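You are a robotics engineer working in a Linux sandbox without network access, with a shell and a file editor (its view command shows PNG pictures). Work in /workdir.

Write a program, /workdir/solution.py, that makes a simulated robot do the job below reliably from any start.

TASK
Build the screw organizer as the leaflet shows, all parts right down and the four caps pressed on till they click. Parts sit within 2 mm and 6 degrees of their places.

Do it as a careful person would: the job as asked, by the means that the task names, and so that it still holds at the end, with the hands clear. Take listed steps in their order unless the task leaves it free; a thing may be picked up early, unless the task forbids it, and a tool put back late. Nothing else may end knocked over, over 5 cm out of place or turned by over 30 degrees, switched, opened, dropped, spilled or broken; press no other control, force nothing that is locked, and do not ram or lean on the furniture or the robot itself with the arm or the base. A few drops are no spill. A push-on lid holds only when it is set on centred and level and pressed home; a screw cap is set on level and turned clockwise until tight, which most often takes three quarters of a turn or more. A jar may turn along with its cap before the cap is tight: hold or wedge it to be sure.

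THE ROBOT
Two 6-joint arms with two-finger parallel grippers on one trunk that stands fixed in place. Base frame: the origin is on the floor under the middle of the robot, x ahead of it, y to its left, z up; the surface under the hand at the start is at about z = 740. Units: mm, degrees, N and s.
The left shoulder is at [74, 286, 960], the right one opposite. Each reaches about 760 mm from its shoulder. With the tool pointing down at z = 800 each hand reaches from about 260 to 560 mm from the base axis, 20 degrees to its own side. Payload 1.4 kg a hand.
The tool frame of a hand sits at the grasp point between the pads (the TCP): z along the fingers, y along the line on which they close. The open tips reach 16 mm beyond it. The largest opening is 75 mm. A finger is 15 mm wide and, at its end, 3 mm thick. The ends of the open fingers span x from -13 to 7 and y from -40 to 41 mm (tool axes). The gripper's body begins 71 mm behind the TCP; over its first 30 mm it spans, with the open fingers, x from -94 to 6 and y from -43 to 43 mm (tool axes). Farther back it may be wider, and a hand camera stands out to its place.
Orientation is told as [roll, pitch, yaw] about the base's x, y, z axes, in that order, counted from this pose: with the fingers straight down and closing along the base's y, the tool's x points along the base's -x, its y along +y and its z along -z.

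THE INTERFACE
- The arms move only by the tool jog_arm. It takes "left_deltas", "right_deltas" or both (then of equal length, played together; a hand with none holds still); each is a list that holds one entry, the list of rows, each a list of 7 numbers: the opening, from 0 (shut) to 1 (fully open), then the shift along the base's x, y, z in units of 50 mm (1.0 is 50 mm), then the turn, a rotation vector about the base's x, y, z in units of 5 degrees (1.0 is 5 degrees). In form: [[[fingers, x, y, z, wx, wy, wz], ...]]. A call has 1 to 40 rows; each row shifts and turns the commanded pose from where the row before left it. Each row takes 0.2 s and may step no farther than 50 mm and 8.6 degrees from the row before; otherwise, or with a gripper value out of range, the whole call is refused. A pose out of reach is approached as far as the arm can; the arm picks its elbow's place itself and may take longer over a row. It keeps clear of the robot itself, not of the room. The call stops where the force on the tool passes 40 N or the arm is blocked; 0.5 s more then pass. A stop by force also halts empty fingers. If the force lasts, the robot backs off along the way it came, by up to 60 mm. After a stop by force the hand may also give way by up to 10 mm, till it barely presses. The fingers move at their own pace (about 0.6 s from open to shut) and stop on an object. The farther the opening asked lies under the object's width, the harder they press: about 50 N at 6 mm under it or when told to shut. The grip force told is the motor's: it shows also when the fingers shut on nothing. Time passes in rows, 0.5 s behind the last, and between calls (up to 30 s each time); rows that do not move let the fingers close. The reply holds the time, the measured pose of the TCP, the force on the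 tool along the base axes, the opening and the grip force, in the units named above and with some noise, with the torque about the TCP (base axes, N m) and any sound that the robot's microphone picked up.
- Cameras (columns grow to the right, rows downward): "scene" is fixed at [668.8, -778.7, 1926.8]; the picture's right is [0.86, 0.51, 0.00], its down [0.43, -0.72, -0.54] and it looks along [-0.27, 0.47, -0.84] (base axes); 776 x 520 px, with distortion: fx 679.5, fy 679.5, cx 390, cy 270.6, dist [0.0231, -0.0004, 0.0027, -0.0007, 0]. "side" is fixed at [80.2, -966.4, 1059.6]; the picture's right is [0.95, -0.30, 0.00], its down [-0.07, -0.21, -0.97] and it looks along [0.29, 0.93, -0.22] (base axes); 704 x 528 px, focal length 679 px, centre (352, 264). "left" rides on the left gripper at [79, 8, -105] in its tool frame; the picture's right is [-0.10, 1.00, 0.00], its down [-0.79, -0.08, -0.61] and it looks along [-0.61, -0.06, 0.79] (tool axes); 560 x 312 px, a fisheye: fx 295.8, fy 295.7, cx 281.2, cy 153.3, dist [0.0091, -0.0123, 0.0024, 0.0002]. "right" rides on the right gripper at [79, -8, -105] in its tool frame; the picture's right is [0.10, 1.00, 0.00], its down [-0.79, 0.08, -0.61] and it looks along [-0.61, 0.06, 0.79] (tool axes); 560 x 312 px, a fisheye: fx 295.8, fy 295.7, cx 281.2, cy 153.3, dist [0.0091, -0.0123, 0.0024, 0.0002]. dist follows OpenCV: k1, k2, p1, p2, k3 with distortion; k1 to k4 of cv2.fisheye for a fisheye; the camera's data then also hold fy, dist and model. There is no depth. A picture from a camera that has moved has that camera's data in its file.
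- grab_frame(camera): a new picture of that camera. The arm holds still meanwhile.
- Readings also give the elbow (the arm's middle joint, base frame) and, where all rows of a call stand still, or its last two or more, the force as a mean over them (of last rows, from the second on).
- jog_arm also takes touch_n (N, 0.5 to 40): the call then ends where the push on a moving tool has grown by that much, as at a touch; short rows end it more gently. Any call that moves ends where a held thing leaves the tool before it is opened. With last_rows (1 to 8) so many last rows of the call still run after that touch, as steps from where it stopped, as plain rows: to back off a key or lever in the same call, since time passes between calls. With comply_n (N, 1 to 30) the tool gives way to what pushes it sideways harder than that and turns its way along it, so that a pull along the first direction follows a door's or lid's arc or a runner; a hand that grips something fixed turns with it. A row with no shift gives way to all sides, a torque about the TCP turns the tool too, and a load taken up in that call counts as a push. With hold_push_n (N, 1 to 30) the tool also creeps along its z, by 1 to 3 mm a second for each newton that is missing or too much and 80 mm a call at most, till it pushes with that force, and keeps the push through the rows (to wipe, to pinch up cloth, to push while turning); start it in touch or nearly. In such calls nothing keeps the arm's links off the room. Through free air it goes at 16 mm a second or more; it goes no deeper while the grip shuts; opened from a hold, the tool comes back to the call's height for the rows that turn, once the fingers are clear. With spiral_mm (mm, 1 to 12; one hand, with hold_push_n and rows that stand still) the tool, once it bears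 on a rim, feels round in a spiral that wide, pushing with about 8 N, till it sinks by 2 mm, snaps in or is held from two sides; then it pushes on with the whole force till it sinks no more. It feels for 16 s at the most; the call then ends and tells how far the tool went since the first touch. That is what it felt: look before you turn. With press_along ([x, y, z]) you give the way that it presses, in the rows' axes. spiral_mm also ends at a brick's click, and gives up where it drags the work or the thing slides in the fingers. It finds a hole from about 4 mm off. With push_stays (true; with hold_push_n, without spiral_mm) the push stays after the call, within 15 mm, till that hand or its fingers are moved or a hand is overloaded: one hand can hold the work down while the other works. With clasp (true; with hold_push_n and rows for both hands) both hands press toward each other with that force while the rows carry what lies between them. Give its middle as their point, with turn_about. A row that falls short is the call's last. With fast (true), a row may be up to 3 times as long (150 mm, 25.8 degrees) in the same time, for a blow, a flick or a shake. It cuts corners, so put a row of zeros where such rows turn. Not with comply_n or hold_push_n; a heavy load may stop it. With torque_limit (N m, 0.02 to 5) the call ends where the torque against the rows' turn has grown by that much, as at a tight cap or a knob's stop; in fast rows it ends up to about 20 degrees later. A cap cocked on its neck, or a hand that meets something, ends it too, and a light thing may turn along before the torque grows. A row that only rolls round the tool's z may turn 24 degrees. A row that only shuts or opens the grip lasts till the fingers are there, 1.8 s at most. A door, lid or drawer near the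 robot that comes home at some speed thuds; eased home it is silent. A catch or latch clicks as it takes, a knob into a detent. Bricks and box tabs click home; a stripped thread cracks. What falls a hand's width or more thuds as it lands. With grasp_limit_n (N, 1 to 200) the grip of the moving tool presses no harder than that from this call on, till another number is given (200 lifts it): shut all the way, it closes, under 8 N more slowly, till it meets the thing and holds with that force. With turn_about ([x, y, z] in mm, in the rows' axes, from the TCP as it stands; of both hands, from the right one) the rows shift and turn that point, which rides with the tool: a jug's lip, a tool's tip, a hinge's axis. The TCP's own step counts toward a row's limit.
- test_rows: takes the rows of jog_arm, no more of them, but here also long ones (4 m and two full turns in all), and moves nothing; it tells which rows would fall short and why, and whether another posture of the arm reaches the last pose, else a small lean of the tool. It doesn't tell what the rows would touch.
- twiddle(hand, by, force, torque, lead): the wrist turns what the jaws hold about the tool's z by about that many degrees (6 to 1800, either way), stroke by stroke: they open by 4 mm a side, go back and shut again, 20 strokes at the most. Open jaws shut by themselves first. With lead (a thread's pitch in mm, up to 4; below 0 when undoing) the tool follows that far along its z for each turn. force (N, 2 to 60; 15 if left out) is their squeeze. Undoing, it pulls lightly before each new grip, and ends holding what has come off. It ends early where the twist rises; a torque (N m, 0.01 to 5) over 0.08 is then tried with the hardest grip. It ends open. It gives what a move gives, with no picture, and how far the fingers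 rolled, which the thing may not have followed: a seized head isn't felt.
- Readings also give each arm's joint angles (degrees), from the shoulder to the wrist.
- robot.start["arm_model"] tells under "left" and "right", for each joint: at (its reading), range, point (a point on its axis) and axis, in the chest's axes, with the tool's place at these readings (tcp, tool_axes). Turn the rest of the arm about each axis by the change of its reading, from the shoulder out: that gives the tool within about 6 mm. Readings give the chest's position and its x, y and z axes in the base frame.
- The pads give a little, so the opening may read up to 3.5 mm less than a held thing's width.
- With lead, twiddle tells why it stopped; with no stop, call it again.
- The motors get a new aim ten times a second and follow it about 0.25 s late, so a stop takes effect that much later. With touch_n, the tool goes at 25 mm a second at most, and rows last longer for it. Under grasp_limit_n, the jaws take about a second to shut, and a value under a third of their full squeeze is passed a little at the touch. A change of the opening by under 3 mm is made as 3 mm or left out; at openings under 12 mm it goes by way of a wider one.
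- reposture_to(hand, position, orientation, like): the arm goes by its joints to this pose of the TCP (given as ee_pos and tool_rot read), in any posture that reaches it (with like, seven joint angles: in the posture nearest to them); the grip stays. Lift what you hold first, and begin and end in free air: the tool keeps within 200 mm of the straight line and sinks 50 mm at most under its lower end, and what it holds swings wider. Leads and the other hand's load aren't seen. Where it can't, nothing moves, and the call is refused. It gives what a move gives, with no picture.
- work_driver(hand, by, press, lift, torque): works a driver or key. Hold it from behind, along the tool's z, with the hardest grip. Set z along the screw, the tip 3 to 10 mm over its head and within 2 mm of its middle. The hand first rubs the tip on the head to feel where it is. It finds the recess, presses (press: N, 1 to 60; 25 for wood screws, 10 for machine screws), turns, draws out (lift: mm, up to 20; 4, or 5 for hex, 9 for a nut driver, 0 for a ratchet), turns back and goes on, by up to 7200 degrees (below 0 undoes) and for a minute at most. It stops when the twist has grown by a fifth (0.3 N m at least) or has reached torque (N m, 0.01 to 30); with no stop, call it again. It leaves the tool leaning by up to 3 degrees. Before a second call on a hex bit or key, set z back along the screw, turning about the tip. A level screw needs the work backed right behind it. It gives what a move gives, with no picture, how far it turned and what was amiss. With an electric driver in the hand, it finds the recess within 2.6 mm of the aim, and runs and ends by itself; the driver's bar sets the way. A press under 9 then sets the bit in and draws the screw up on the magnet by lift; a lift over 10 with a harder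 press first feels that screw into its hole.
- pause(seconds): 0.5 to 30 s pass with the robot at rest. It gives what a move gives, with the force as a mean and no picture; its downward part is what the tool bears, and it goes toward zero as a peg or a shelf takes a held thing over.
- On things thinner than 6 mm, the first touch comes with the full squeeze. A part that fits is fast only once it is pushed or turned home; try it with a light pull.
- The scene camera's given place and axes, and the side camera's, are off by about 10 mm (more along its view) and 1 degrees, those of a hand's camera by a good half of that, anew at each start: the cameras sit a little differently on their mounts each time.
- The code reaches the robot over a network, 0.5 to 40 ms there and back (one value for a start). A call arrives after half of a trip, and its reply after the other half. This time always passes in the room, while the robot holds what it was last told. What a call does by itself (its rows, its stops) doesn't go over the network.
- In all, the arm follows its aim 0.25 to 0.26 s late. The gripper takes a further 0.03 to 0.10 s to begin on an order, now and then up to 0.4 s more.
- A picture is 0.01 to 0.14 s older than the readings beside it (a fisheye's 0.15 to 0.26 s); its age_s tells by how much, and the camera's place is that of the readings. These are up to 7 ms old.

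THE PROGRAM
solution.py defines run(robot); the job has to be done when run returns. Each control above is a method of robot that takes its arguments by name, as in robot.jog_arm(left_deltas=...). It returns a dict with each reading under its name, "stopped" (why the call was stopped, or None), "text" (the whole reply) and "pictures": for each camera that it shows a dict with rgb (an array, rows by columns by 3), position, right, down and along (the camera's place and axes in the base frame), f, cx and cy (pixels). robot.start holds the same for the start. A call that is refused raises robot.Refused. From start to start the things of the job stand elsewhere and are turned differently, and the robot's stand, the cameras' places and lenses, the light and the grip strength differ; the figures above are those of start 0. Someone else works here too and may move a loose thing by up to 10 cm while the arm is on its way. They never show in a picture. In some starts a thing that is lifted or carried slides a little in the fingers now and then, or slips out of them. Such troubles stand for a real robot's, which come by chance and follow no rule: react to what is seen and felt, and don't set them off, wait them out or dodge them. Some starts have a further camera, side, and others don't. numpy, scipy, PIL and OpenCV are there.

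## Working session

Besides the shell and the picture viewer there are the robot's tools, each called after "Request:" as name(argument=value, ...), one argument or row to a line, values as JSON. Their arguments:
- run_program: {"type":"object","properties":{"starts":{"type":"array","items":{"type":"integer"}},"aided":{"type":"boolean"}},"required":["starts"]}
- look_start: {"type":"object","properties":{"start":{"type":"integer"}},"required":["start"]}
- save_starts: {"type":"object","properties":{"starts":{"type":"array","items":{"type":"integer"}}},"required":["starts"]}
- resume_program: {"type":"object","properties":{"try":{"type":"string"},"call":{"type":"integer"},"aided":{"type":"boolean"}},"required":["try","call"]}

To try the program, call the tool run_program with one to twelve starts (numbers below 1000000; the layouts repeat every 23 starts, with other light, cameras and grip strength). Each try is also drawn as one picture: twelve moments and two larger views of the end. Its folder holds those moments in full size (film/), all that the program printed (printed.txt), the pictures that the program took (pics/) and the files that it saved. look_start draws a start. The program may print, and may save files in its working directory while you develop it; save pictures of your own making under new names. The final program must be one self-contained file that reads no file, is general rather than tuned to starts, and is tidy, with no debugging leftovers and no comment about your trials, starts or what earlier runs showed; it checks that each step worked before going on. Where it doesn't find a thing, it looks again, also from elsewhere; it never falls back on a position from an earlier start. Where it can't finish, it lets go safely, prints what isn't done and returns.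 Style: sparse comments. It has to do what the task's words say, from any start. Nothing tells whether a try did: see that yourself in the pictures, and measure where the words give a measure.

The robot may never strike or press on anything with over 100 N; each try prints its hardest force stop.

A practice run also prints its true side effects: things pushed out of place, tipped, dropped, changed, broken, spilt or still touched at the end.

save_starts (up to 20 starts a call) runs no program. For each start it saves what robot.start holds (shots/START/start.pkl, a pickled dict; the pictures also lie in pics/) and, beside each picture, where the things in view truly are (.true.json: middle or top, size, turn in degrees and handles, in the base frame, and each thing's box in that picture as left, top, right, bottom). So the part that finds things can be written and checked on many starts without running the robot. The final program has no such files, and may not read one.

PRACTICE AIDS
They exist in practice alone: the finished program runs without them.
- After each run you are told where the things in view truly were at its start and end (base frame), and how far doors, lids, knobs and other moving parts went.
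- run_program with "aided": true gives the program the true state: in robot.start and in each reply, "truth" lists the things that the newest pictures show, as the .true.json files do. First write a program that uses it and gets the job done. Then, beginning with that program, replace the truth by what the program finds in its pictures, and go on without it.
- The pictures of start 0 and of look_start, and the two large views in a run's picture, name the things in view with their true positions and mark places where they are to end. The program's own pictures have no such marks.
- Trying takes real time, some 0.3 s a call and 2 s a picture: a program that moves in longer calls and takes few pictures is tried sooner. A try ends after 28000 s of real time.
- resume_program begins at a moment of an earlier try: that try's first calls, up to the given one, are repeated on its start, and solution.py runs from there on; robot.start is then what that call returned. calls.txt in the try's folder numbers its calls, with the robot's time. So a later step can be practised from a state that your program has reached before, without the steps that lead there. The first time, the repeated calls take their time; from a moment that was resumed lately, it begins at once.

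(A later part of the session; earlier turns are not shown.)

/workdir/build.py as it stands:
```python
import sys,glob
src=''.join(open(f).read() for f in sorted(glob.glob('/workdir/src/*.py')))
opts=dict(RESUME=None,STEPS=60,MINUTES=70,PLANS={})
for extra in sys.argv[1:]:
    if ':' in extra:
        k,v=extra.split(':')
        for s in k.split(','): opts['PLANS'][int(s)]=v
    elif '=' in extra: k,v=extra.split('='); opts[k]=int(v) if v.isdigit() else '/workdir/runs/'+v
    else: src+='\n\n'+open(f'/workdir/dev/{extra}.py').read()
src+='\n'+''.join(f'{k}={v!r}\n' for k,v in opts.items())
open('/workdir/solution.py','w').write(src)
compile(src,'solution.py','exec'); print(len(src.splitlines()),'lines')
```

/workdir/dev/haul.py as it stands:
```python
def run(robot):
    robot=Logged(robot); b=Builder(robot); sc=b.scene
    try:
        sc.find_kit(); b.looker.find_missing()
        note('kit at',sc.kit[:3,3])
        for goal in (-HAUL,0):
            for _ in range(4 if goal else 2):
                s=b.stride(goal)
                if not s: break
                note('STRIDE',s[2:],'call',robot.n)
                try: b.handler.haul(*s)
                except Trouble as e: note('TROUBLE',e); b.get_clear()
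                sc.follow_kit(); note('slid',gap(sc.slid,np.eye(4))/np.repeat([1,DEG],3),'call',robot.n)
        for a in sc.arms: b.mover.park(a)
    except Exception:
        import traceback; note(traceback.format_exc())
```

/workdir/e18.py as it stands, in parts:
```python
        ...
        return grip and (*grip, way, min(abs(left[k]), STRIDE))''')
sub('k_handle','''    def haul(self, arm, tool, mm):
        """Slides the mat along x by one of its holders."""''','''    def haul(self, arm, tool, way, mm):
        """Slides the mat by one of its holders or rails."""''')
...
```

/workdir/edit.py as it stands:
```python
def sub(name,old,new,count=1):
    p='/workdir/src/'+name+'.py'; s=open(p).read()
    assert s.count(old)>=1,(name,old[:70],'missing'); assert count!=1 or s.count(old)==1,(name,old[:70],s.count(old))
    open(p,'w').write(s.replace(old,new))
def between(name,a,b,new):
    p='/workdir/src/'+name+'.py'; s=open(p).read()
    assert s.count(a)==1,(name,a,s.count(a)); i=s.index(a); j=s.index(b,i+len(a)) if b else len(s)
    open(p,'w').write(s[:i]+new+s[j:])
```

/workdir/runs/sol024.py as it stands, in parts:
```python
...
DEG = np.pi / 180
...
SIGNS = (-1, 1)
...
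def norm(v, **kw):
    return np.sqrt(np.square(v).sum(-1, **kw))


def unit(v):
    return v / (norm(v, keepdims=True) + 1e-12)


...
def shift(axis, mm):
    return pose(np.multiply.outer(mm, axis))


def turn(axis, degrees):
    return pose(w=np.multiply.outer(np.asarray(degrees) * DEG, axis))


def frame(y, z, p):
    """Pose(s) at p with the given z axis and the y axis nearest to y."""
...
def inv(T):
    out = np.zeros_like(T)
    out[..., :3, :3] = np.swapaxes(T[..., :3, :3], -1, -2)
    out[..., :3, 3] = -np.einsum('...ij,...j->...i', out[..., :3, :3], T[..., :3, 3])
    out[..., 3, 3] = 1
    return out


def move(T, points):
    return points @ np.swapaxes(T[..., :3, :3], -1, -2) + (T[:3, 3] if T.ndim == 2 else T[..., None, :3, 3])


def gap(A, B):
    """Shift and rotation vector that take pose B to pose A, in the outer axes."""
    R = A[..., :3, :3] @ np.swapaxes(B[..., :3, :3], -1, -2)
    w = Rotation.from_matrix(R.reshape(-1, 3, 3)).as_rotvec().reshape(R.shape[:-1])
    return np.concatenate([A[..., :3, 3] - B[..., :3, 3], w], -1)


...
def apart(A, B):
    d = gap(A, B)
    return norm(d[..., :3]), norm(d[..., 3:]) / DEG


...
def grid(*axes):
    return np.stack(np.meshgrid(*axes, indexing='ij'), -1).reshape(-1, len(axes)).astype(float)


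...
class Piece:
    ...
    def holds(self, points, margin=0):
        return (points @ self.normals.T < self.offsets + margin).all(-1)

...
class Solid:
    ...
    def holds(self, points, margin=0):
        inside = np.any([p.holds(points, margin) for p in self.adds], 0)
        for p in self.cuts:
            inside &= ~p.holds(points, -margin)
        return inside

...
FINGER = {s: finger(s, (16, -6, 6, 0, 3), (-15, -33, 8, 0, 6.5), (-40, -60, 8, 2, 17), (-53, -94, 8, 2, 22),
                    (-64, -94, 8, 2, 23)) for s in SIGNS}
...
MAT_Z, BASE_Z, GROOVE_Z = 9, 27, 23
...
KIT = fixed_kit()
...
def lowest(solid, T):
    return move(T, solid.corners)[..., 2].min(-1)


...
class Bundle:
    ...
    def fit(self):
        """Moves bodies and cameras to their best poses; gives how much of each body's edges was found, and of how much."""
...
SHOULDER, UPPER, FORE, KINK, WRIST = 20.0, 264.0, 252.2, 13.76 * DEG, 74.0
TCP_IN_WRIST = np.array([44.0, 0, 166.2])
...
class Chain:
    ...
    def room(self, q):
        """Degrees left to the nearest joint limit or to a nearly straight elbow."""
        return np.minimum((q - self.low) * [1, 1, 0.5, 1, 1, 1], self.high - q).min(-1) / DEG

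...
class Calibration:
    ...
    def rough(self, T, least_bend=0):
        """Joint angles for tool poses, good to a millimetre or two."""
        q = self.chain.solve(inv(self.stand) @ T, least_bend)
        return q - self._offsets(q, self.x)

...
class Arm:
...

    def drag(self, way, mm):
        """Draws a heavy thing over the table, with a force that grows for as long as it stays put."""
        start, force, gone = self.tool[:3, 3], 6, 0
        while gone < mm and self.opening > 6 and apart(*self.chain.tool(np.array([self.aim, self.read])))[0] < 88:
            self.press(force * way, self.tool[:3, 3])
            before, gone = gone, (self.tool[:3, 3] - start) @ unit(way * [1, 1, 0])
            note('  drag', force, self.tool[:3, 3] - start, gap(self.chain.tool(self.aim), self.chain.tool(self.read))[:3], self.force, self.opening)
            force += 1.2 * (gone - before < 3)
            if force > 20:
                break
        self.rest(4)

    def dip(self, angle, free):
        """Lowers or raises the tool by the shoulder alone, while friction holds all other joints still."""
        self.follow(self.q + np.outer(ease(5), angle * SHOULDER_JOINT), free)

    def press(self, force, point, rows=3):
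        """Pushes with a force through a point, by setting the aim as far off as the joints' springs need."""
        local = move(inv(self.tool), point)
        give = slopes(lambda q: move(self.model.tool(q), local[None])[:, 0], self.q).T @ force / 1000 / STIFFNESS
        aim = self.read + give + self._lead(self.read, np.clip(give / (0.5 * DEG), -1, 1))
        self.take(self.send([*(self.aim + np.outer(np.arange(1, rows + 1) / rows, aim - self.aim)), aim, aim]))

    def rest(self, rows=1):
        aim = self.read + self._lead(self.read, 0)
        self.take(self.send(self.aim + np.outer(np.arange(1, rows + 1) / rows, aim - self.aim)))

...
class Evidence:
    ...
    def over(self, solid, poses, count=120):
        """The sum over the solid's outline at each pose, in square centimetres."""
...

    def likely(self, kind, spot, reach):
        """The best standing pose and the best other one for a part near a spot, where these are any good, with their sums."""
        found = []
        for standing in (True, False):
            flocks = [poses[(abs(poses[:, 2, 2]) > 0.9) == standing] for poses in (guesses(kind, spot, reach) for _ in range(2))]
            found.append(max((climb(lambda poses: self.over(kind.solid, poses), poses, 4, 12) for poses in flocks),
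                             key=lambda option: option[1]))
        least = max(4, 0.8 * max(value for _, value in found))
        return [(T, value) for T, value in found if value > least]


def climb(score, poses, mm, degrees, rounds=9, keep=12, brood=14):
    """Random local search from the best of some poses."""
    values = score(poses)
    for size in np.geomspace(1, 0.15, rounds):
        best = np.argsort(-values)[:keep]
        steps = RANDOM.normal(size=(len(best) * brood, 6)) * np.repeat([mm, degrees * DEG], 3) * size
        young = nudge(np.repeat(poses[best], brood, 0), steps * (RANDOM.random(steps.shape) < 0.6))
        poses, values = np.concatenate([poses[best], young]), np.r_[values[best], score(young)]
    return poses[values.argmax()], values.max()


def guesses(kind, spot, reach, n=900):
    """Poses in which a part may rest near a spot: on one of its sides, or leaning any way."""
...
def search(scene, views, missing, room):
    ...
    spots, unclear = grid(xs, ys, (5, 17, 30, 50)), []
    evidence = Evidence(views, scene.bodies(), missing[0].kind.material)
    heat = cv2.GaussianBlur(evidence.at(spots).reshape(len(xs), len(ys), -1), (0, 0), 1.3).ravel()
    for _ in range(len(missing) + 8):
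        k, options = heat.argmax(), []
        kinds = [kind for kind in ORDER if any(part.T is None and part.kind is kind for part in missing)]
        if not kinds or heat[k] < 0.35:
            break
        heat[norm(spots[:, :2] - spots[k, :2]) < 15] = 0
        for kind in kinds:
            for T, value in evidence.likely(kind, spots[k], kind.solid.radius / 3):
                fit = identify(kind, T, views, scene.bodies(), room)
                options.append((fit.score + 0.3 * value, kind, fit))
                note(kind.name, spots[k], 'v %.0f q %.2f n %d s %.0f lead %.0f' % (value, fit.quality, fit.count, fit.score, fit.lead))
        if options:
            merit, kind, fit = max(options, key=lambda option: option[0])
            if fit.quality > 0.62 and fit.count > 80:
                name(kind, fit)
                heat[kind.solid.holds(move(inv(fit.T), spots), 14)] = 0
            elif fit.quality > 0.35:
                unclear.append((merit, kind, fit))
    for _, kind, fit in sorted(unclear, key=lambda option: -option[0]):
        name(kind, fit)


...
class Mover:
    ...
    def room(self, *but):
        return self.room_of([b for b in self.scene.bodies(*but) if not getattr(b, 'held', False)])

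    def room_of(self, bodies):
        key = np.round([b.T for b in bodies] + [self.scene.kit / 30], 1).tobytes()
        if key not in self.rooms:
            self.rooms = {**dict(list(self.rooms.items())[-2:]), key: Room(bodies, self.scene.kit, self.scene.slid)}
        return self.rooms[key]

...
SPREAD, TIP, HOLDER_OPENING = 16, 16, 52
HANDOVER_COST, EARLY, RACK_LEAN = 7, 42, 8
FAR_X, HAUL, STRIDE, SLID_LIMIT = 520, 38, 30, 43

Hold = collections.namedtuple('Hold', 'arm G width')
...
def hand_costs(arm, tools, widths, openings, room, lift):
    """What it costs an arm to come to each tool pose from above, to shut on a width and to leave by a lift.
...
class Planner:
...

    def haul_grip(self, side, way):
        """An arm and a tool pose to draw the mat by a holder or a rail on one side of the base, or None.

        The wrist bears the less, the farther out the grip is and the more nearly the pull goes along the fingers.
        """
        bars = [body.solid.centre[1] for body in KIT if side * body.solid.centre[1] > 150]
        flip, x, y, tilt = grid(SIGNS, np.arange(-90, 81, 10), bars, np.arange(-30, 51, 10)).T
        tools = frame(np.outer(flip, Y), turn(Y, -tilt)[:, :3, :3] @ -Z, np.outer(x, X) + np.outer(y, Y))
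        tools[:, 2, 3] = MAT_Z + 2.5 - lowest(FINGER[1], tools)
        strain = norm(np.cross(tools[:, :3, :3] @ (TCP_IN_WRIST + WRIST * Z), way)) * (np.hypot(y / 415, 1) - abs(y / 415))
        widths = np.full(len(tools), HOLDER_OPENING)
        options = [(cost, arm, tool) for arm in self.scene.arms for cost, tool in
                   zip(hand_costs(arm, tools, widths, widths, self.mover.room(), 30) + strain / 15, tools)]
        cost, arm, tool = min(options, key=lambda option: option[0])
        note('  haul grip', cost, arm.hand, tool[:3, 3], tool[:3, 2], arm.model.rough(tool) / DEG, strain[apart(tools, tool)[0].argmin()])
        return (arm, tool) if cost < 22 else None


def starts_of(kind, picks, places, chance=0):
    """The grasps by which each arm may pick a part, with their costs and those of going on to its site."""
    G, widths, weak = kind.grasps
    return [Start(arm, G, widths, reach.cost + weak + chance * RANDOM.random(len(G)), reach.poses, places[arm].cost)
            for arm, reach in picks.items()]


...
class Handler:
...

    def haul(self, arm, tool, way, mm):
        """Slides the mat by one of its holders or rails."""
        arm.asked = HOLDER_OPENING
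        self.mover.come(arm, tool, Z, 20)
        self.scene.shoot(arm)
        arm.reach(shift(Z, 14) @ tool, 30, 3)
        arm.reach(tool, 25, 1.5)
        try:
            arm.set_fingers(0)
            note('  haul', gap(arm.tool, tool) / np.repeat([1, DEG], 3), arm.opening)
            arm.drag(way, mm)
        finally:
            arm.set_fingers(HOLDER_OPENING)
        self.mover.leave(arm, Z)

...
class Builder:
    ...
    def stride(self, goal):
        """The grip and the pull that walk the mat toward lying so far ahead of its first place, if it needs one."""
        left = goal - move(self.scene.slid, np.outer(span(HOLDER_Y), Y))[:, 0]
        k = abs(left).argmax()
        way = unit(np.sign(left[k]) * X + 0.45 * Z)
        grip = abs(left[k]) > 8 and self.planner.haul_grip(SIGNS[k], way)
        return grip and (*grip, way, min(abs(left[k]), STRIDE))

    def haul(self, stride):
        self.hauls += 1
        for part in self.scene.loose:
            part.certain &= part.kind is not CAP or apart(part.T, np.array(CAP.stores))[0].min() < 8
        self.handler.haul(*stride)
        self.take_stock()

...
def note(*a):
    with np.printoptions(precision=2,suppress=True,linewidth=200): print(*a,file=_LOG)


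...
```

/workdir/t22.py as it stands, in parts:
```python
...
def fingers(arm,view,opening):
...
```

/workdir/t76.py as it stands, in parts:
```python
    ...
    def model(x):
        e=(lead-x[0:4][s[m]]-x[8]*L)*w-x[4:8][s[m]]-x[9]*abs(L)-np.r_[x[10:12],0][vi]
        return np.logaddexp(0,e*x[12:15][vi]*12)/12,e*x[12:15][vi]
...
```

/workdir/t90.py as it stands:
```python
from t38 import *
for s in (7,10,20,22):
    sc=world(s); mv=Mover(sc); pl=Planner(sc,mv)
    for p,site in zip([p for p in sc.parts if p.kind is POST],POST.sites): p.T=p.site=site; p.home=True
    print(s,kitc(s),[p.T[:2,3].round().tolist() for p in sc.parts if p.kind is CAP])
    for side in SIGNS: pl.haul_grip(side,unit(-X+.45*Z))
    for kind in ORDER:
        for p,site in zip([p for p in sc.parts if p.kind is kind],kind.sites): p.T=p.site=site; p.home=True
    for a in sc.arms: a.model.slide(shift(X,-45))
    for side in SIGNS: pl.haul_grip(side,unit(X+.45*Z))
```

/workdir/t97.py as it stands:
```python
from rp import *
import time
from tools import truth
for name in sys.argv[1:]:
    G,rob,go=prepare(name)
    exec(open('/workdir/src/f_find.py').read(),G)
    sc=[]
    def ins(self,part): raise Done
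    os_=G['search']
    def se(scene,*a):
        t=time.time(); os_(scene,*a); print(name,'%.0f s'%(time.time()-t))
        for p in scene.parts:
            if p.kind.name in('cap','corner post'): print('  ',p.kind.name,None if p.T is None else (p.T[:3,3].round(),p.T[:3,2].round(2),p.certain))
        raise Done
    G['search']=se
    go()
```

View /workdir/runs/024_start112/film.png

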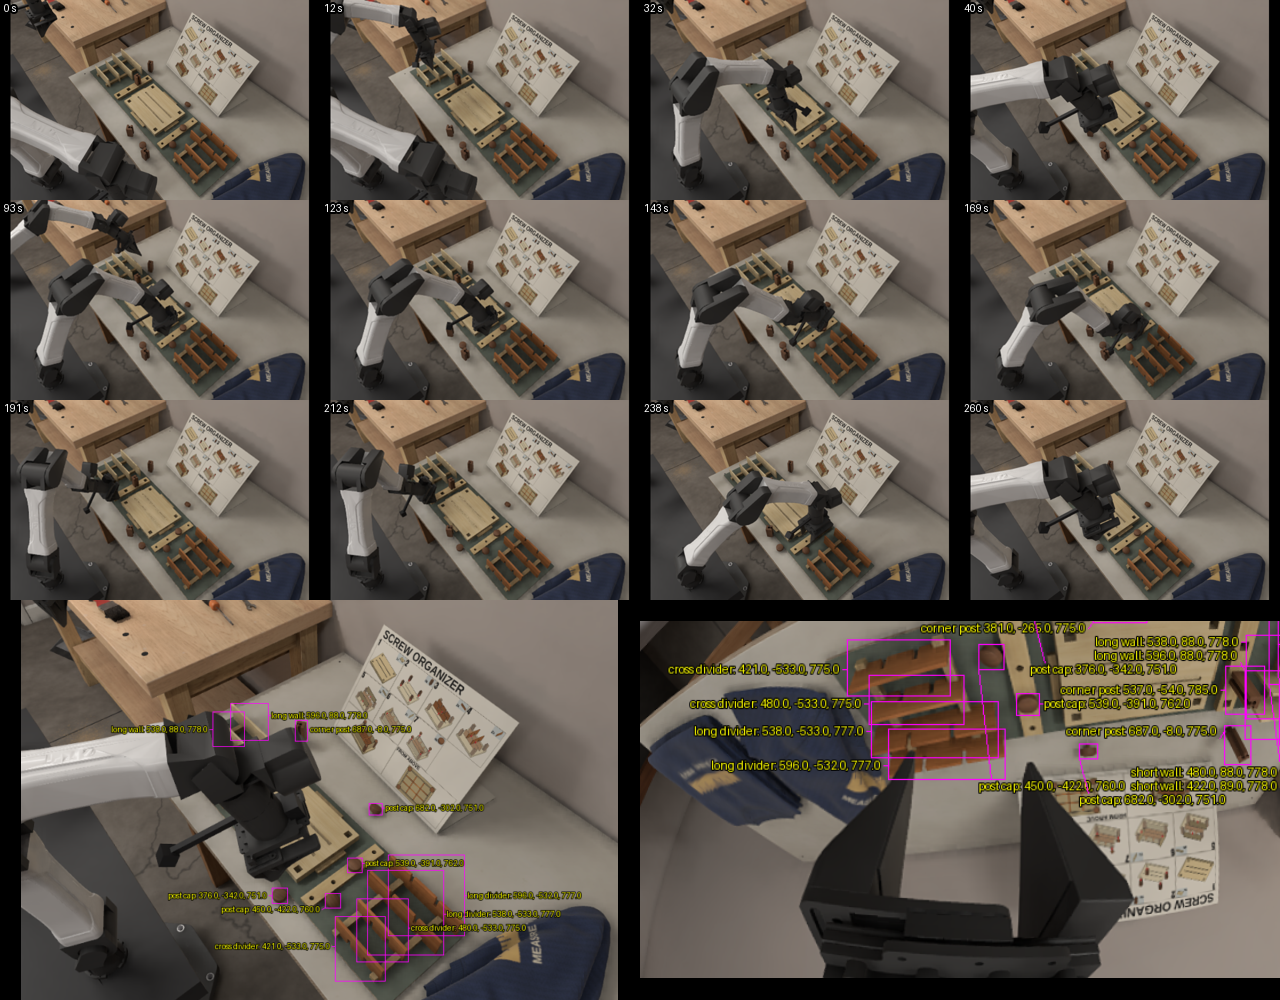

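```bash
cd /workdir && cat > e19.py <<'EOF'
from edit import *
between('h_plan','    def haul_grip(self, side, way):','\n\ndef starts_of','''    def haul_grip(self, side, mm):
        """An arm and a tool pose to slide the mat along x by a holder or a rail on one side of the base, or None.

        The wrist bears the less, the farther out the grip is and the more nearly the force goes along the fingers.
        """
        bars = [body.solid.centre[1] for body in KIT if side * body.solid.centre[1] > 150]
        flip, x, y, tilt = grid(SIGNS, np.arange(-90, 81, 10), bars, np.arange(30, 61, 5)).T
        tools = frame(np.outer(flip, Y), turn(Y, -tilt)[:, :3, :3] @ -Z, np.outer(x, X) + np.outer(y, Y))
        tools[:, 2, 3] = MAT_Z + 2.5 - lowest(FINGER[1], tools)
        strain = norm(np.cross(tools[:, :3, :3] @ (TCP_IN_WRIST + WRIST * Z), HAUL_WAY)) / 20 - abs(y) / 60
        ends = (tools, self.mover.room()), (shift(X, 1.3 * mm) @ tools, self.mover.room_of(list(filter(on_table, self.scene.loose))))
        widths = np.full(len(tools), HOLDER_OPENING)
        options = [(cost, arm, tool) for arm in self.scene.arms for cost, tool in
                   zip(strain + np.max([hand_costs(arm, T, widths, widths, room, 30) for T, room in ends], 0), tools)]
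        cost, arm, tool = min(options, key=lambda option: option[0])
        note('  haul grip', cost, arm.hand, tool[:3, 3], tool[:3, 2], arm.model.rough(tool) / DEG)
        return (arm, tool) if cost < 15 else None
''')
sub('h_plan','FAR_X, HAUL, STRIDE, SLID_LIMIT = 520, 38, 30, 43\n','FAR_X, HAUL, STRIDE, SLID_LIMIT = 520, 36, 30, 45\nHAUL_WAY = unit(X - 0.7 * Z)\n')
sub('p_main','''        way = unit(np.sign(left[k]) * X + 0.45 * Z)
        grip = abs(left[k]) > 8 and self.planner.haul_grip(SIGNS[k], way)
        return grip and (*grip, way, min(abs(left[k]), STRIDE))''','''        mm = np.clip(left[k], -STRIDE, STRIDE)
        grip = abs(mm) > 8 and self.planner.haul_grip(SIGNS[k], mm)
        return grip and (*grip, mm)''')
sub('k_handle','def haul(self, arm, tool, way, mm):\n        """Slides the mat by','def haul(self, arm, tool, mm):\n        """Slides the mat along x by')
sub('k_handle','arm.drag(way, mm)','arm.drag(np.sign(mm) * HAUL_WAY, abs(mm))')
between('d_arm','    def drag(self, way, mm):','    def dip(','''    def drag(self, way, mm):
        """Slides a heavy thing over the table, with a force that grows for as long as it hardly follows."""
        start, force, gone = self.tool[:3, 3], 12, 0
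        while gone < mm and force < 30 and self.opening > 6 and apart(*self.chain.tool(np.array([self.aim, self.read])))[0] < 85:
            self.press(force * way, self.tool[:3, 3])
            before, gone = gone, (self.tool[:3, 3] - start) @ unit(way * [1, 1, 0])
            note('  drag', force, self.tool[:3, 3] - start, gap(self.chain.tool(self.aim), self.chain.tool(self.read))[:3], self.force, self.opening)
            force += 2 * (gone - before < 5)
        self.rest(4)

''')
between('f_find','    def likely(self, kind, spot, reach):','\n\ndef climb(','''    def likely(self, kind, spot, reach):
        """The best standing pose and the best other one for a part near a spot, where these are any good, with their sums."""
        def stands(T):
            return abs(T[..., 2, 2]) > 0.9

        flocks = [(guesses(kind, spot, reach), standing) for standing in (True, False) * 2]
        found = sorted((climb(lambda poses: self.over(kind.solid, poses), poses[stands(poses) == standing], 4, 12)
                        for poses, standing in flocks), key=lambda option: option[1])
        return {stands(T): (T, value) for T, value in found if value > max(4, 0.8 * found[-1][1])}.values()
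''')
sub('f_find','''        heat[norm(spots[:, :2] - spots[k, :2]) < 15] = 0
        for kind in kinds:''','''        for kind in kinds:''')
sub('f_find','''                heat[kind.solid.holds(move(inv(fit.T), spots), 14)] = 0
            elif fit.quality > 0.35:
                unclear.append((merit, kind, fit))
''','''                heat[kind.solid.holds(move(inv(fit.T), spots), 14)] = 0
                continue
            if fit.quality > 0.35:
                unclear.append((merit, kind, fit))
        heat[norm(spots[:, :2] - spots[k, :2]) < 15] = 0
''')
EOF
PYTHONPATH=. python e19.py; sed -i 's/unit(-X+.45\*Z)/-30/; s/unit(X+.45\*Z)/30/' t90.py; (python t97.py 024_start112 > t97a.txt 2>&1 &); python t90.py; sleep 60; cat t97a.txt
```

```text
7 [ 545. -220.] [[123.0, -101.0], [29.0, -168.0], [-29.0, -168.0], [-87.0, -168.0]]
  haul grip 1.6116471538306065 right [ -70.   -168.     25.59] [ 0.82  0.   -0.57] [-16.15  34.1  138.9  -47.75 -13.24  -9.43]
  haul grip 1.554412822393302 right [-90.   168.    25.59] [ 0.82  0.   -0.57] [ 41.1   39.56 121.76 -29.35  32.71  26.58]
  haul grip -1.7049066533998944 right [ -70.   -364.     25.59] [ 0.82  0.   -0.57] [-47.62  40.26 118.93 -24.03 -37.37 -32.16]
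  haul grip -1.5578575116224278 left [-10.   355.    25.59] [ 0.82  0.   -0.57] [-27.35  38.01 127.54 -38.21 -22.21 -16.52]
10 [ 545. -220.] [[131.0, -147.0], [29.0, -168.0], [-29.0, -168.0], [-136.0, -214.0]]
  haul grip 1.9842416442609885 right [ -80.   -168.     26.38] [ 0.77  0.   -0.64] [-16.06  31.02 137.64 -38.36 -12.3  -10.49]
  haul grip 1.5543780088430568 right [-90.   168.    25.59] [ 0.82  0.   -0.57] [ 41.11  39.55 121.78 -29.36  32.71  26.59]
  haul grip -1.7048802082682721 right [ -70.   -364.     25.59] [ 0.82  0.   -0.57] [-47.64  40.25 118.94 -24.03 -37.38 -32.17]
  haul grip -1.5577772547997304 left [-10.   355.    25.59] [ 0.82  0.   -0.57] [-27.36  38.   127.56 -38.22 -22.21 -16.53]
20 [ 545. -220.] [[138.0, -81.0], [29.0, -168.0], [-58.0, -201.0], [-153.0, -120.0]]
  haul grip 2.0716867809568953 right [   0.   -168.     25.59] [ 0.82  0.   -0.57] [-13.26  41.11 121.31 -37.65 -10.88  -7.69]
  haul grip 1.5543449407905356 right [-90.   168.    25.59] [ 0.82  0.   -0.57] [ 41.12  39.56 121.8  -29.38  32.72  26.6 ]
  haul grip -1.7048490571634156 right [ -70.   -364.     25.59] [ 0.82  0.   -0.57] [-47.65  40.26 118.96 -24.05 -37.39 -32.18]
  haul grip -1.5576886557563014 left [-10.   355.    25.59] [ 0.82  0.   -0.57] [-27.36  38.01 127.58 -38.25 -22.22 -16.53]
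22 [ 545. -120.] [[87.0, -168.0], [29.0, -168.0], [-29.0, -168.0], [-126.0, -150.0]]
  haul grip 2.085093785840697 right [ -20.   -168.     25.59] [ 0.82  0.   -0.57] [  1.94  37.95 129.44 -43.29   1.6    1.11]
  haul grip 1.5558172604531797 left [-90.   168.    25.59] [ 0.82  0.   -0.57] [-41.56  39.89 120.97 -28.69 -33.05 -26.96]
  haul grip -1.7164023144914164 right [ -10.   -364.     25.59] [ 0.82  0.   -0.57] [-29.96  38.95 124.98 -35.91 -24.25 -18.3 ]
  haul grip -1.517428448751013 left [-10.   355.    25.59] [ 0.82  0.   -0.57] [-11.51  35.06 136.72 -47.08  -9.45  -6.66]
024_start112 46 s
   corner post (array([-175., -171.,   35.]), array([0., 0., 1.]), True)
   corner post (array([ 29., 168.,  45.]), array([-0.  ,  0.01,  1.  ]), True)
   corner post (array([-162.,  -45.,   35.]), array([-0.,  0.,  1.]), True)
   corner post (array([142., 212.,  35.]), array([-0.,  0.,  1.]), True)
   cap (array([  29., -168.,   24.]), array([0., 0., 1.]), True)
   cap (array([-153., -120.,   14.]), array([-0.,  0.,  1.]), True)
   cap (array([ -58., -201.,   22.]), array([ 0.12, -0.66,  0.74]), np.False_)
   cap (array([138., -82.,  13.]), array([ 0.55, -0.05,  0.83]), True)
```

```bash
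cd /workdir && sed -i 's/for goal in (-HAUL,0):/for goal in (-HAUL,):/' dev/haul.py && python build.py log haul && python lint.py | head -1; cp solution.py runs/sol025.py
```

```text
2899 lines
unused PLANS
```

Request:
run_program(
  starts=[114,99],
)

```text
start 114: the program ran to its end; ended at 130 s after 61 calls; force stops 0; side effects: none; picture: runs/025_start114/film.png
truly, at the start (base frame, mm): corner post middle [514.0, 93.0, 784.0], turned 21.0 degrees; corner post middle [391.0, -222.0, 775.0], turned 49.0 degrees; corner post middle [691.0, 183.0, 775.0], turned 69.0 degrees; corner post middle [699.0, 54.0, 752.0], turned 72.0 degrees; long wall middle [632.0, 190.0, 778.0], turned -90.0 degrees; long wall middle [574.0, 190.0, 778.0], turned -90.0 degrees; short wall middle [516.0, 190.0, 778.0], turned -90.0 degrees; short wall middle [458.0, 190.0, 778.0], turned -90.0 degrees; long divider middle [574.0, -430.0, 777.0], turned -90.0 degrees; cross divider middle [458.0, -430.0, 775.0], turned -90.0 degrees; long divider middle [632.0, -430.0, 777.0], turned -90.0 degrees; cross divider middle [516.0, -430.0, 775.0], turned -90.0 degrees; post cap middle [420.0, -271.0, 751.0], turned 125.0 degrees; post cap middle [516.0, -288.0, 762.0], turned -90.0 degrees; post cap middle [574.0, -288.0, 762.0], turned -90.0 degrees; post cap middle [632.0, -288.0, 762.0], turned -90.0 degrees
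truly, at the end (base frame, mm): corner post middle [473.0, 93.0, 784.0], turned 20.0 degrees; corner post middle [377.0, -224.0, 775.0], turned 56.0 degrees; corner post middle [691.0, 183.0, 775.0], turned 69.0 degrees; corner post middle [699.0, 54.0, 752.0], turned 72.0 degrees; long wall middle [592.0, 188.0, 778.0], turned -90.0 degrees; long wall middle [534.0, 189.0, 778.0], turned -90.0 degrees; short wall middle [476.0, 190.0, 778.0], turned -90.0 degrees; short wall middle [418.0, 191.0, 778.0], turned -90.0 degrees; long divider middle [531.0, -431.0, 777.0], turned -90.0 degrees; cross divider middle [414.0, -431.0, 775.0], turned -90.0 degrees; long divider middle [589.0, -431.0, 777.0], turned -90.0 degrees; cross divider middle [472.0, -431.0, 775.0], turned -90.0 degrees; post cap middle [378.0, -270.0, 751.0], turned 125.0 degrees; post cap middle [473.0, -289.0, 762.0], turned -90.0 degrees; post cap middle [531.0, -289.0, 762.0], turned -90.0 degrees; post cap middle [590.0, -289.0, 762.0], turned -90.0 degrees

start 99: the program ran to its end; ended at 150 s after 63 calls; force stops 0; side effects: none; picture: runs/025_start99/film.png
truly, at the start (base frame, mm): corner post middle [411.0, -270.0, 775.0], turned -50.0 degrees; corner post middle [376.0, -317.0, 775.0], turned -169.0 degrees; corner post middle [718.0, 123.0, 775.0], turned 177.0 degrees; corner post middle [678.0, 43.0, 775.0], turned 84.0 degrees; long wall middle [632.0, 90.0, 778.0], turned -90.0 degrees; long wall middle [574.0, 90.0, 778.0], turned -90.0 degrees; short wall middle [516.0, 90.0, 778.0], turned -90.0 degrees; short wall middle [458.0, 90.0, 778.0], turned -90.0 degrees; long divider middle [574.0, -530.0, 777.0], turned -90.0 degrees; cross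 divider middle [458.0, -530.0, 775.0], turned -90.0 degrees; long divider middle [632.0, -530.0, 777.0], turned -90.0 degrees; cross divider middle [516.0, -530.0, 775.0], turned -90.0 degrees; post cap middle [458.0, -388.0, 762.0], turned -90.0 degrees; post cap middle [516.0, -388.0, 762.0], turned -90.0 degrees; post cap middle [574.0, -388.0, 762.0], turned -90.0 degrees; post cap middle [670.0, -321.0, 751.0], turned 174.0 degrees
truly, at the end (base frame, mm): corner post middle [381.0, -270.0, 775.0], turned -45.0 degrees; corner post middle [376.0, -317.0, 775.0], turned -169.0 degrees; corner post middle [718.0, 123.0, 775.0], turned 177.0 degrees; corner post middle [678.0, 43.0, 775.0], turned 84.0 degrees; long wall middle [600.0, 88.0, 778.0], turned -91.0 degrees; long wall middle [542.0, 89.0, 778.0], turned -91.0 degrees; short wall middle [484.0, 90.0, 778.0], turned -91.0 degrees; short wall middle [426.0, 92.0, 778.0], turned -91.0 degrees; long divider middle [530.0, -531.0, 777.0], turned -91.0 degrees; cross divider middle [413.0, -529.0, 775.0], turned -91.0 degrees; long divider middle [588.0, -532.0, 777.0], turned -91.0 degrees; cross divider middle [472.0, -530.0, 775.0], turned -91.0 degrees; post cap middle [416.0, -387.0, 762.0], turned -91.0 degrees; post cap middle [474.0, -388.0, 762.0], turned -91.0 degrees; post cap middle [533.0, -389.0, 762.0], turned -91.0 degrees; post cap middle [670.0, -321.0, 751.0], turned 174.0 degrees
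```

```bash
cd /workdir; for s in 114 99; do echo == $s; grep -E "drag|haul |stopped in|TROUBLE|slid|STRIDE|Error" runs/025_start$s/dev.txt | cut -c1-150 | head -50; done
```

```text
== 114
  haul grip 2.00751274793163 right [ -30.   -168.     26.38] [ 0.77  0.   -0.64] [  1.7   35.74 128.95 -36.02   1.17   2.82]
STRIDE (np.float64(-30.0),) call 24
  haul [-0.8  -0.4  -0.08  0.14  0.32  0.05] 29.8
  drag 12 [-0.74 -0.02 -0.36] [-23.66   0.49  -7.13] [11.24  0.49 -2.94] 29.8
  drag 14 [-0.92 -0.03 -0.36] [-28.45   1.02  -9.02] [13.09  0.63 -4.1 ] 29.8
  drag 16 [-1.51 -0.05 -0.73] [-32.26   1.08 -10.81] [14.23  0.18 -4.79] 29.8
  drag 18 [-4.29  0.03 -0.31] [-34.22   1.11 -13.54] [13.78  0.46 -4.53] 29.8
  drag 20 [-9.33  0.17 -0.37] [-37.27   1.58 -15.56] [13.93  1.07 -4.11] 29.8
  drag 20 [-14.63   0.06  -0.26] [-39.25   1.8  -16.76] [13.74  0.54 -4.33] 29.8
  drag 20 [-20.96   0.18  -0.02] [-40.64   1.66 -17.91] [14.45  1.25 -4.56] 29.9
  drag 20 [-26.38   0.39  -0.19] [-43.99   1.47 -18.54] [14.77  0.89 -3.79] 29.9
  drag 20 [-31.19   0.39  -0.07] [-46.97   1.71 -19.69] [14.43  1.03 -3.79] 29.9
slid [-22.83   0.35   0.     0.     0.    -2.39] call 43
  haul grip 1.5156353768305966 left [-70.   168.    25.59] [ 0.82  0.   -0.57] [-42.04  39.16 122.98 -32.78 -32.16 -23.74]
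STRIDE (np.float64(-20.178242857890275),) call 43
  haul [ 0.58 -1.57  1.1  -0.72 -0.27 -0.08] 35.9
  drag 12 [-0.99 -2.39 -0.01] [-16.8   -8.52   5.76] [ 9.83 -3.03 -7.58] 35.9
  drag 14 [-1.56 -3.4   0.3 ] [-20.95 -13.42   6.26] [13.18 -3.17 -9.72] 35.9
  drag 16 [-3.35 -4.7   0.57] [-22.36 -15.56   6.28] [13.27 -2.75 -9.85] 35.9
  drag 18 [-6.31 -5.67  0.4 ] [-24.18 -16.55   6.22] [ 13.36  -3.13 -10.32] 35.9
  drag 20 [-11.03  -6.44   0.49] [-25.44 -17.78   5.39] [ 14.55  -4.13 -10.16] 35.9
  drag 22 [-18.07  -7.83   0.65] [-26.16 -17.83   4.62] [ 13.91  -4.06 -10.53] 35.8
  drag 22 [-26.16  -8.68   0.71] [-26.04 -17.13   3.81] [ 14.02  -4.57 -10.43] 35.9
slid [-41.45  -0.5    0.     0.     0.    -0.37] call 59
== 99
  haul grip 1.4578330205444416 right [ -20.   -168.     25.59] [ 0.82  0.   -0.57] [-13.71  40.33 125.03 -38.07 -11.01  -9.2 ]
STRIDE (np.float64(-30.0),) call 28
  haul [-0.34  0.14  0.77  0.05 -0.11  0.  ] 29.8
  drag 12 [-0.51 -0.55  0.27] [-16.07  -3.79   0.18] [12.57 -0.18 -4.34] 29.8
  drag 14 [-1.87 -0.48  0.37] [-18.95  -7.73  -0.7 ] [13.3   0.72 -5.06] 29.8
  drag 16 [-4.34 -0.5   0.1 ] [-20.8   -8.05  -1.71] [13.64  1.38 -4.88] 29.8
  drag 18 [-7.61 -0.22  0.29] [-23.61  -8.6   -3.98] [13.88  2.   -5.19] 29.8
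  drag 20 [-11.74  -0.53   0.3 ] [-26.54  -8.16  -5.77] [13.74  1.43 -5.38] 29.8
  drag 22 [-18.95  -0.49   0.11] [-28.14  -8.69  -7.94] [13.8   2.33 -4.97] 29.8
  drag 22 [-25.44  -0.54   0.29] [-31.7   -8.27 -10.18] [13.06  2.36 -4.94] 29.8
  drag 22 [-31.36  -0.51   0.49] [-34.9   -8.08 -11.75] [13.53  2.41 -5.1 ] 29.8
slid [-23.36  -0.63   0.     0.     0.    -2.64] call 45
  haul grip 1.4860355162473433 right [-90.   168.    25.59] [ 0.82  0.   -0.57] [ 42.93  39.74 121.46 -24.94  35.57  29.65]
STRIDE (np.float64(-20.367754583033115),) call 45
  haul [-0.34 -0.37 -0.31 -0.01 -0.1  -0.13] 36.0
  drag 12 [-1.75  2.32  0.17] [-16.68  11.41   6.82] [10.17  2.08 -8.67] 36.0
  drag 14 [-2.23  2.66  0.24] [-21.18  16.21   7.45] [ 12.56   0.08 -10.39] 36.0
  drag 16 [-3.67  2.76  0.3 ] [-22.78  18.3    7.61] [ 13.52  -0.4  -10.66] 36.0
  drag 18 [-7.1   2.06  0.48] [-23.76  20.64   7.25] [ 13.96  -1.42 -10.57] 36.0
  drag 20 [-9.97  1.67  0.49] [-27.47  21.71   6.87] [ 14.27  -2.48 -11.06] 36.0
  drag 22 [-15.34   1.08   0.39] [-28.25  23.14   6.39] [ 14.17  -2.63 -10.71] 36.0
  drag 22 [-21.79   0.65   0.59] [-28.16  22.25   5.11] [ 14.03  -2.33 -10.69] 36.0
slid [-38.23  -0.67   0.     0.     0.    -1.1 ] call 62
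```

```bash
cd /workdir && PYTHONPATH=. python -c "
from edit import *
sub('h_plan','520, 36, 30, 45','520, 36, 24, 45')"; cat dev/full.py; cat build.py
```

```text
import os, traceback
def save_state(b, robot, name):
    sc=b.scene
    def site(s,kind):
        return None if s is None else [k for k,t in enumerate(kind.sites+kind.stores) if t is s][0]
    st=dict(parts=[(p.T,site(p.site,p.kind),p.held,p.fails,p.certain,p.home,p.clicks_before) for p in sc.parts],mounts=sc.mounts,slid=sc.slid,start=robot.start,
            job=None if b.part is None else (sc.parts.index(b.part),site(b.site,b.part.kind)),
            arms=[(dict(x=a.model.x,P=a.model.P,kit=a.model.kit),{k:v for k,v in vars(a).items() if k not in('robot','chain','lens','model','part','other')},
                   None if a.part is None else sc.parts.index(a.part)) for a in sc.arms], n=robot.n,more=(b.hauls,b.done_before))
    pickle.dump(st,open(name,'wb'))
def load_state(b, st):
    sc=b.scene; sc.mounts=st['mounts']; sc.slid=st['slid']; b.hauls,b.done_before=st.get('more',(0,0))
    for p,(T,k,p.held,p.fails,p.certain,p.home,p.clicks_before) in zip(sc.parts,st['parts']):
        p.T=T; p.site=None if k is None else (p.kind.sites+p.kind.stores)[k]
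    if st['job']: b.part=sc.parts[st['job'][0]]; b.site=(b.part.kind.sites+b.part.kind.stores)[st['job'][1]]
    for a,(m,d,k) in zip(sc.arms,st['arms']):
        vars(a.model).update(m); vars(a).update(d); a.part=None if k is None else sc.parts[k]
def run(robot):
    robot=Logged(robot); st=None
    if RESUME:
        st=pickle.load(open(RESUME,'rb')); robot.start=st['start']; robot.n=st['n']
    b=Builder(robot); t0=_time.time(); robot.deadline=t0+60*MINUTES
    seq=PLANS.get(int(os.getcwd().split('start')[-1].split('_')[0])) if 'start' in os.getcwd() else globals().get('SEQ')
    if seq:
        full=b.open_sites; seq=[(ORDER['plxwsc'.index(g[0])],[int(c) for c in g[1:]]) for g in seq.split()]
        def staged(kind):
            for k,idx in seq:
                left=[s for s in full(k) if any(s is k.sites[i] for i in idx)]
                if left: return left if k is kind else []
            return []
        b.open_sites=staged
    def mark(word):
        save_state(b,robot,'state%d.pkl'%robot.n)
        note('===',word,sum(p.home for p in b.scene.parts),'call',robot.n,'t',getattr(robot,'t',0),'real %.0f cpu %.0f'%(_time.time()-t0,_time.process_time()))
    step=b.step
    def logged_step():
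        mark('step'); return step()
    b.step=logged_step
    try:
        if st: load_state(b,st)
        b.build(); b.withdraw()
    except TimeUp: note('time is up')
    except Exception: note(traceback.format_exc()); print(traceback.format_exc()[-300:])
    finally:
        mark('end'); print('home',sum(p.home for p in b.scene.parts)); robot.dump()
import sys,glob
src=''.join(open(f).read() for f in sorted(glob.glob('/workdir/src/*.py')))
opts=dict(RESUME=None,STEPS=60,MINUTES=70,PLANS={})
for extra in sys.argv[1:]:
    if ':' in extra:
        k,v=extra.split(':')
        for s in k.split(','): opts['PLANS'][int(s)]=v
    elif '=' in extra: k,v=extra.split('='); opts[k]=int(v) if v.isdigit() else '/workdir/runs/'+v
    else: src+='\n\n'+open(f'/workdir/dev/{extra}.py').read()
src+='\n'+''.join(f'{k}={v!r}\n' for k,v in opts.items())
open('/workdir/solution.py','w').write(src)
compile(src,'solution.py','exec'); print(len(src.splitlines()),'lines')
```

```bash
cd /workdir && python build.py log full MINUTES=125 && echo "SLID_LIMIT=25" >> solution.py && python lint.py | head -3; cp solution.py runs/sol026.py; cp -r src old/src_run026
```

```text
2928 lines
unused STEPS
attrs never stored ['G', 'HALF', 'SPOTS', 'equations', 'flush', 'format_exc', 'getcwd', 'grab_frame', 'jog_arm', 'neighbors', 'onward', 'process_time', 'reposture_to', 'setter', 'simplices', 'suppress', 'time', 'widths']
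attrs never read ['flat', 't']
```

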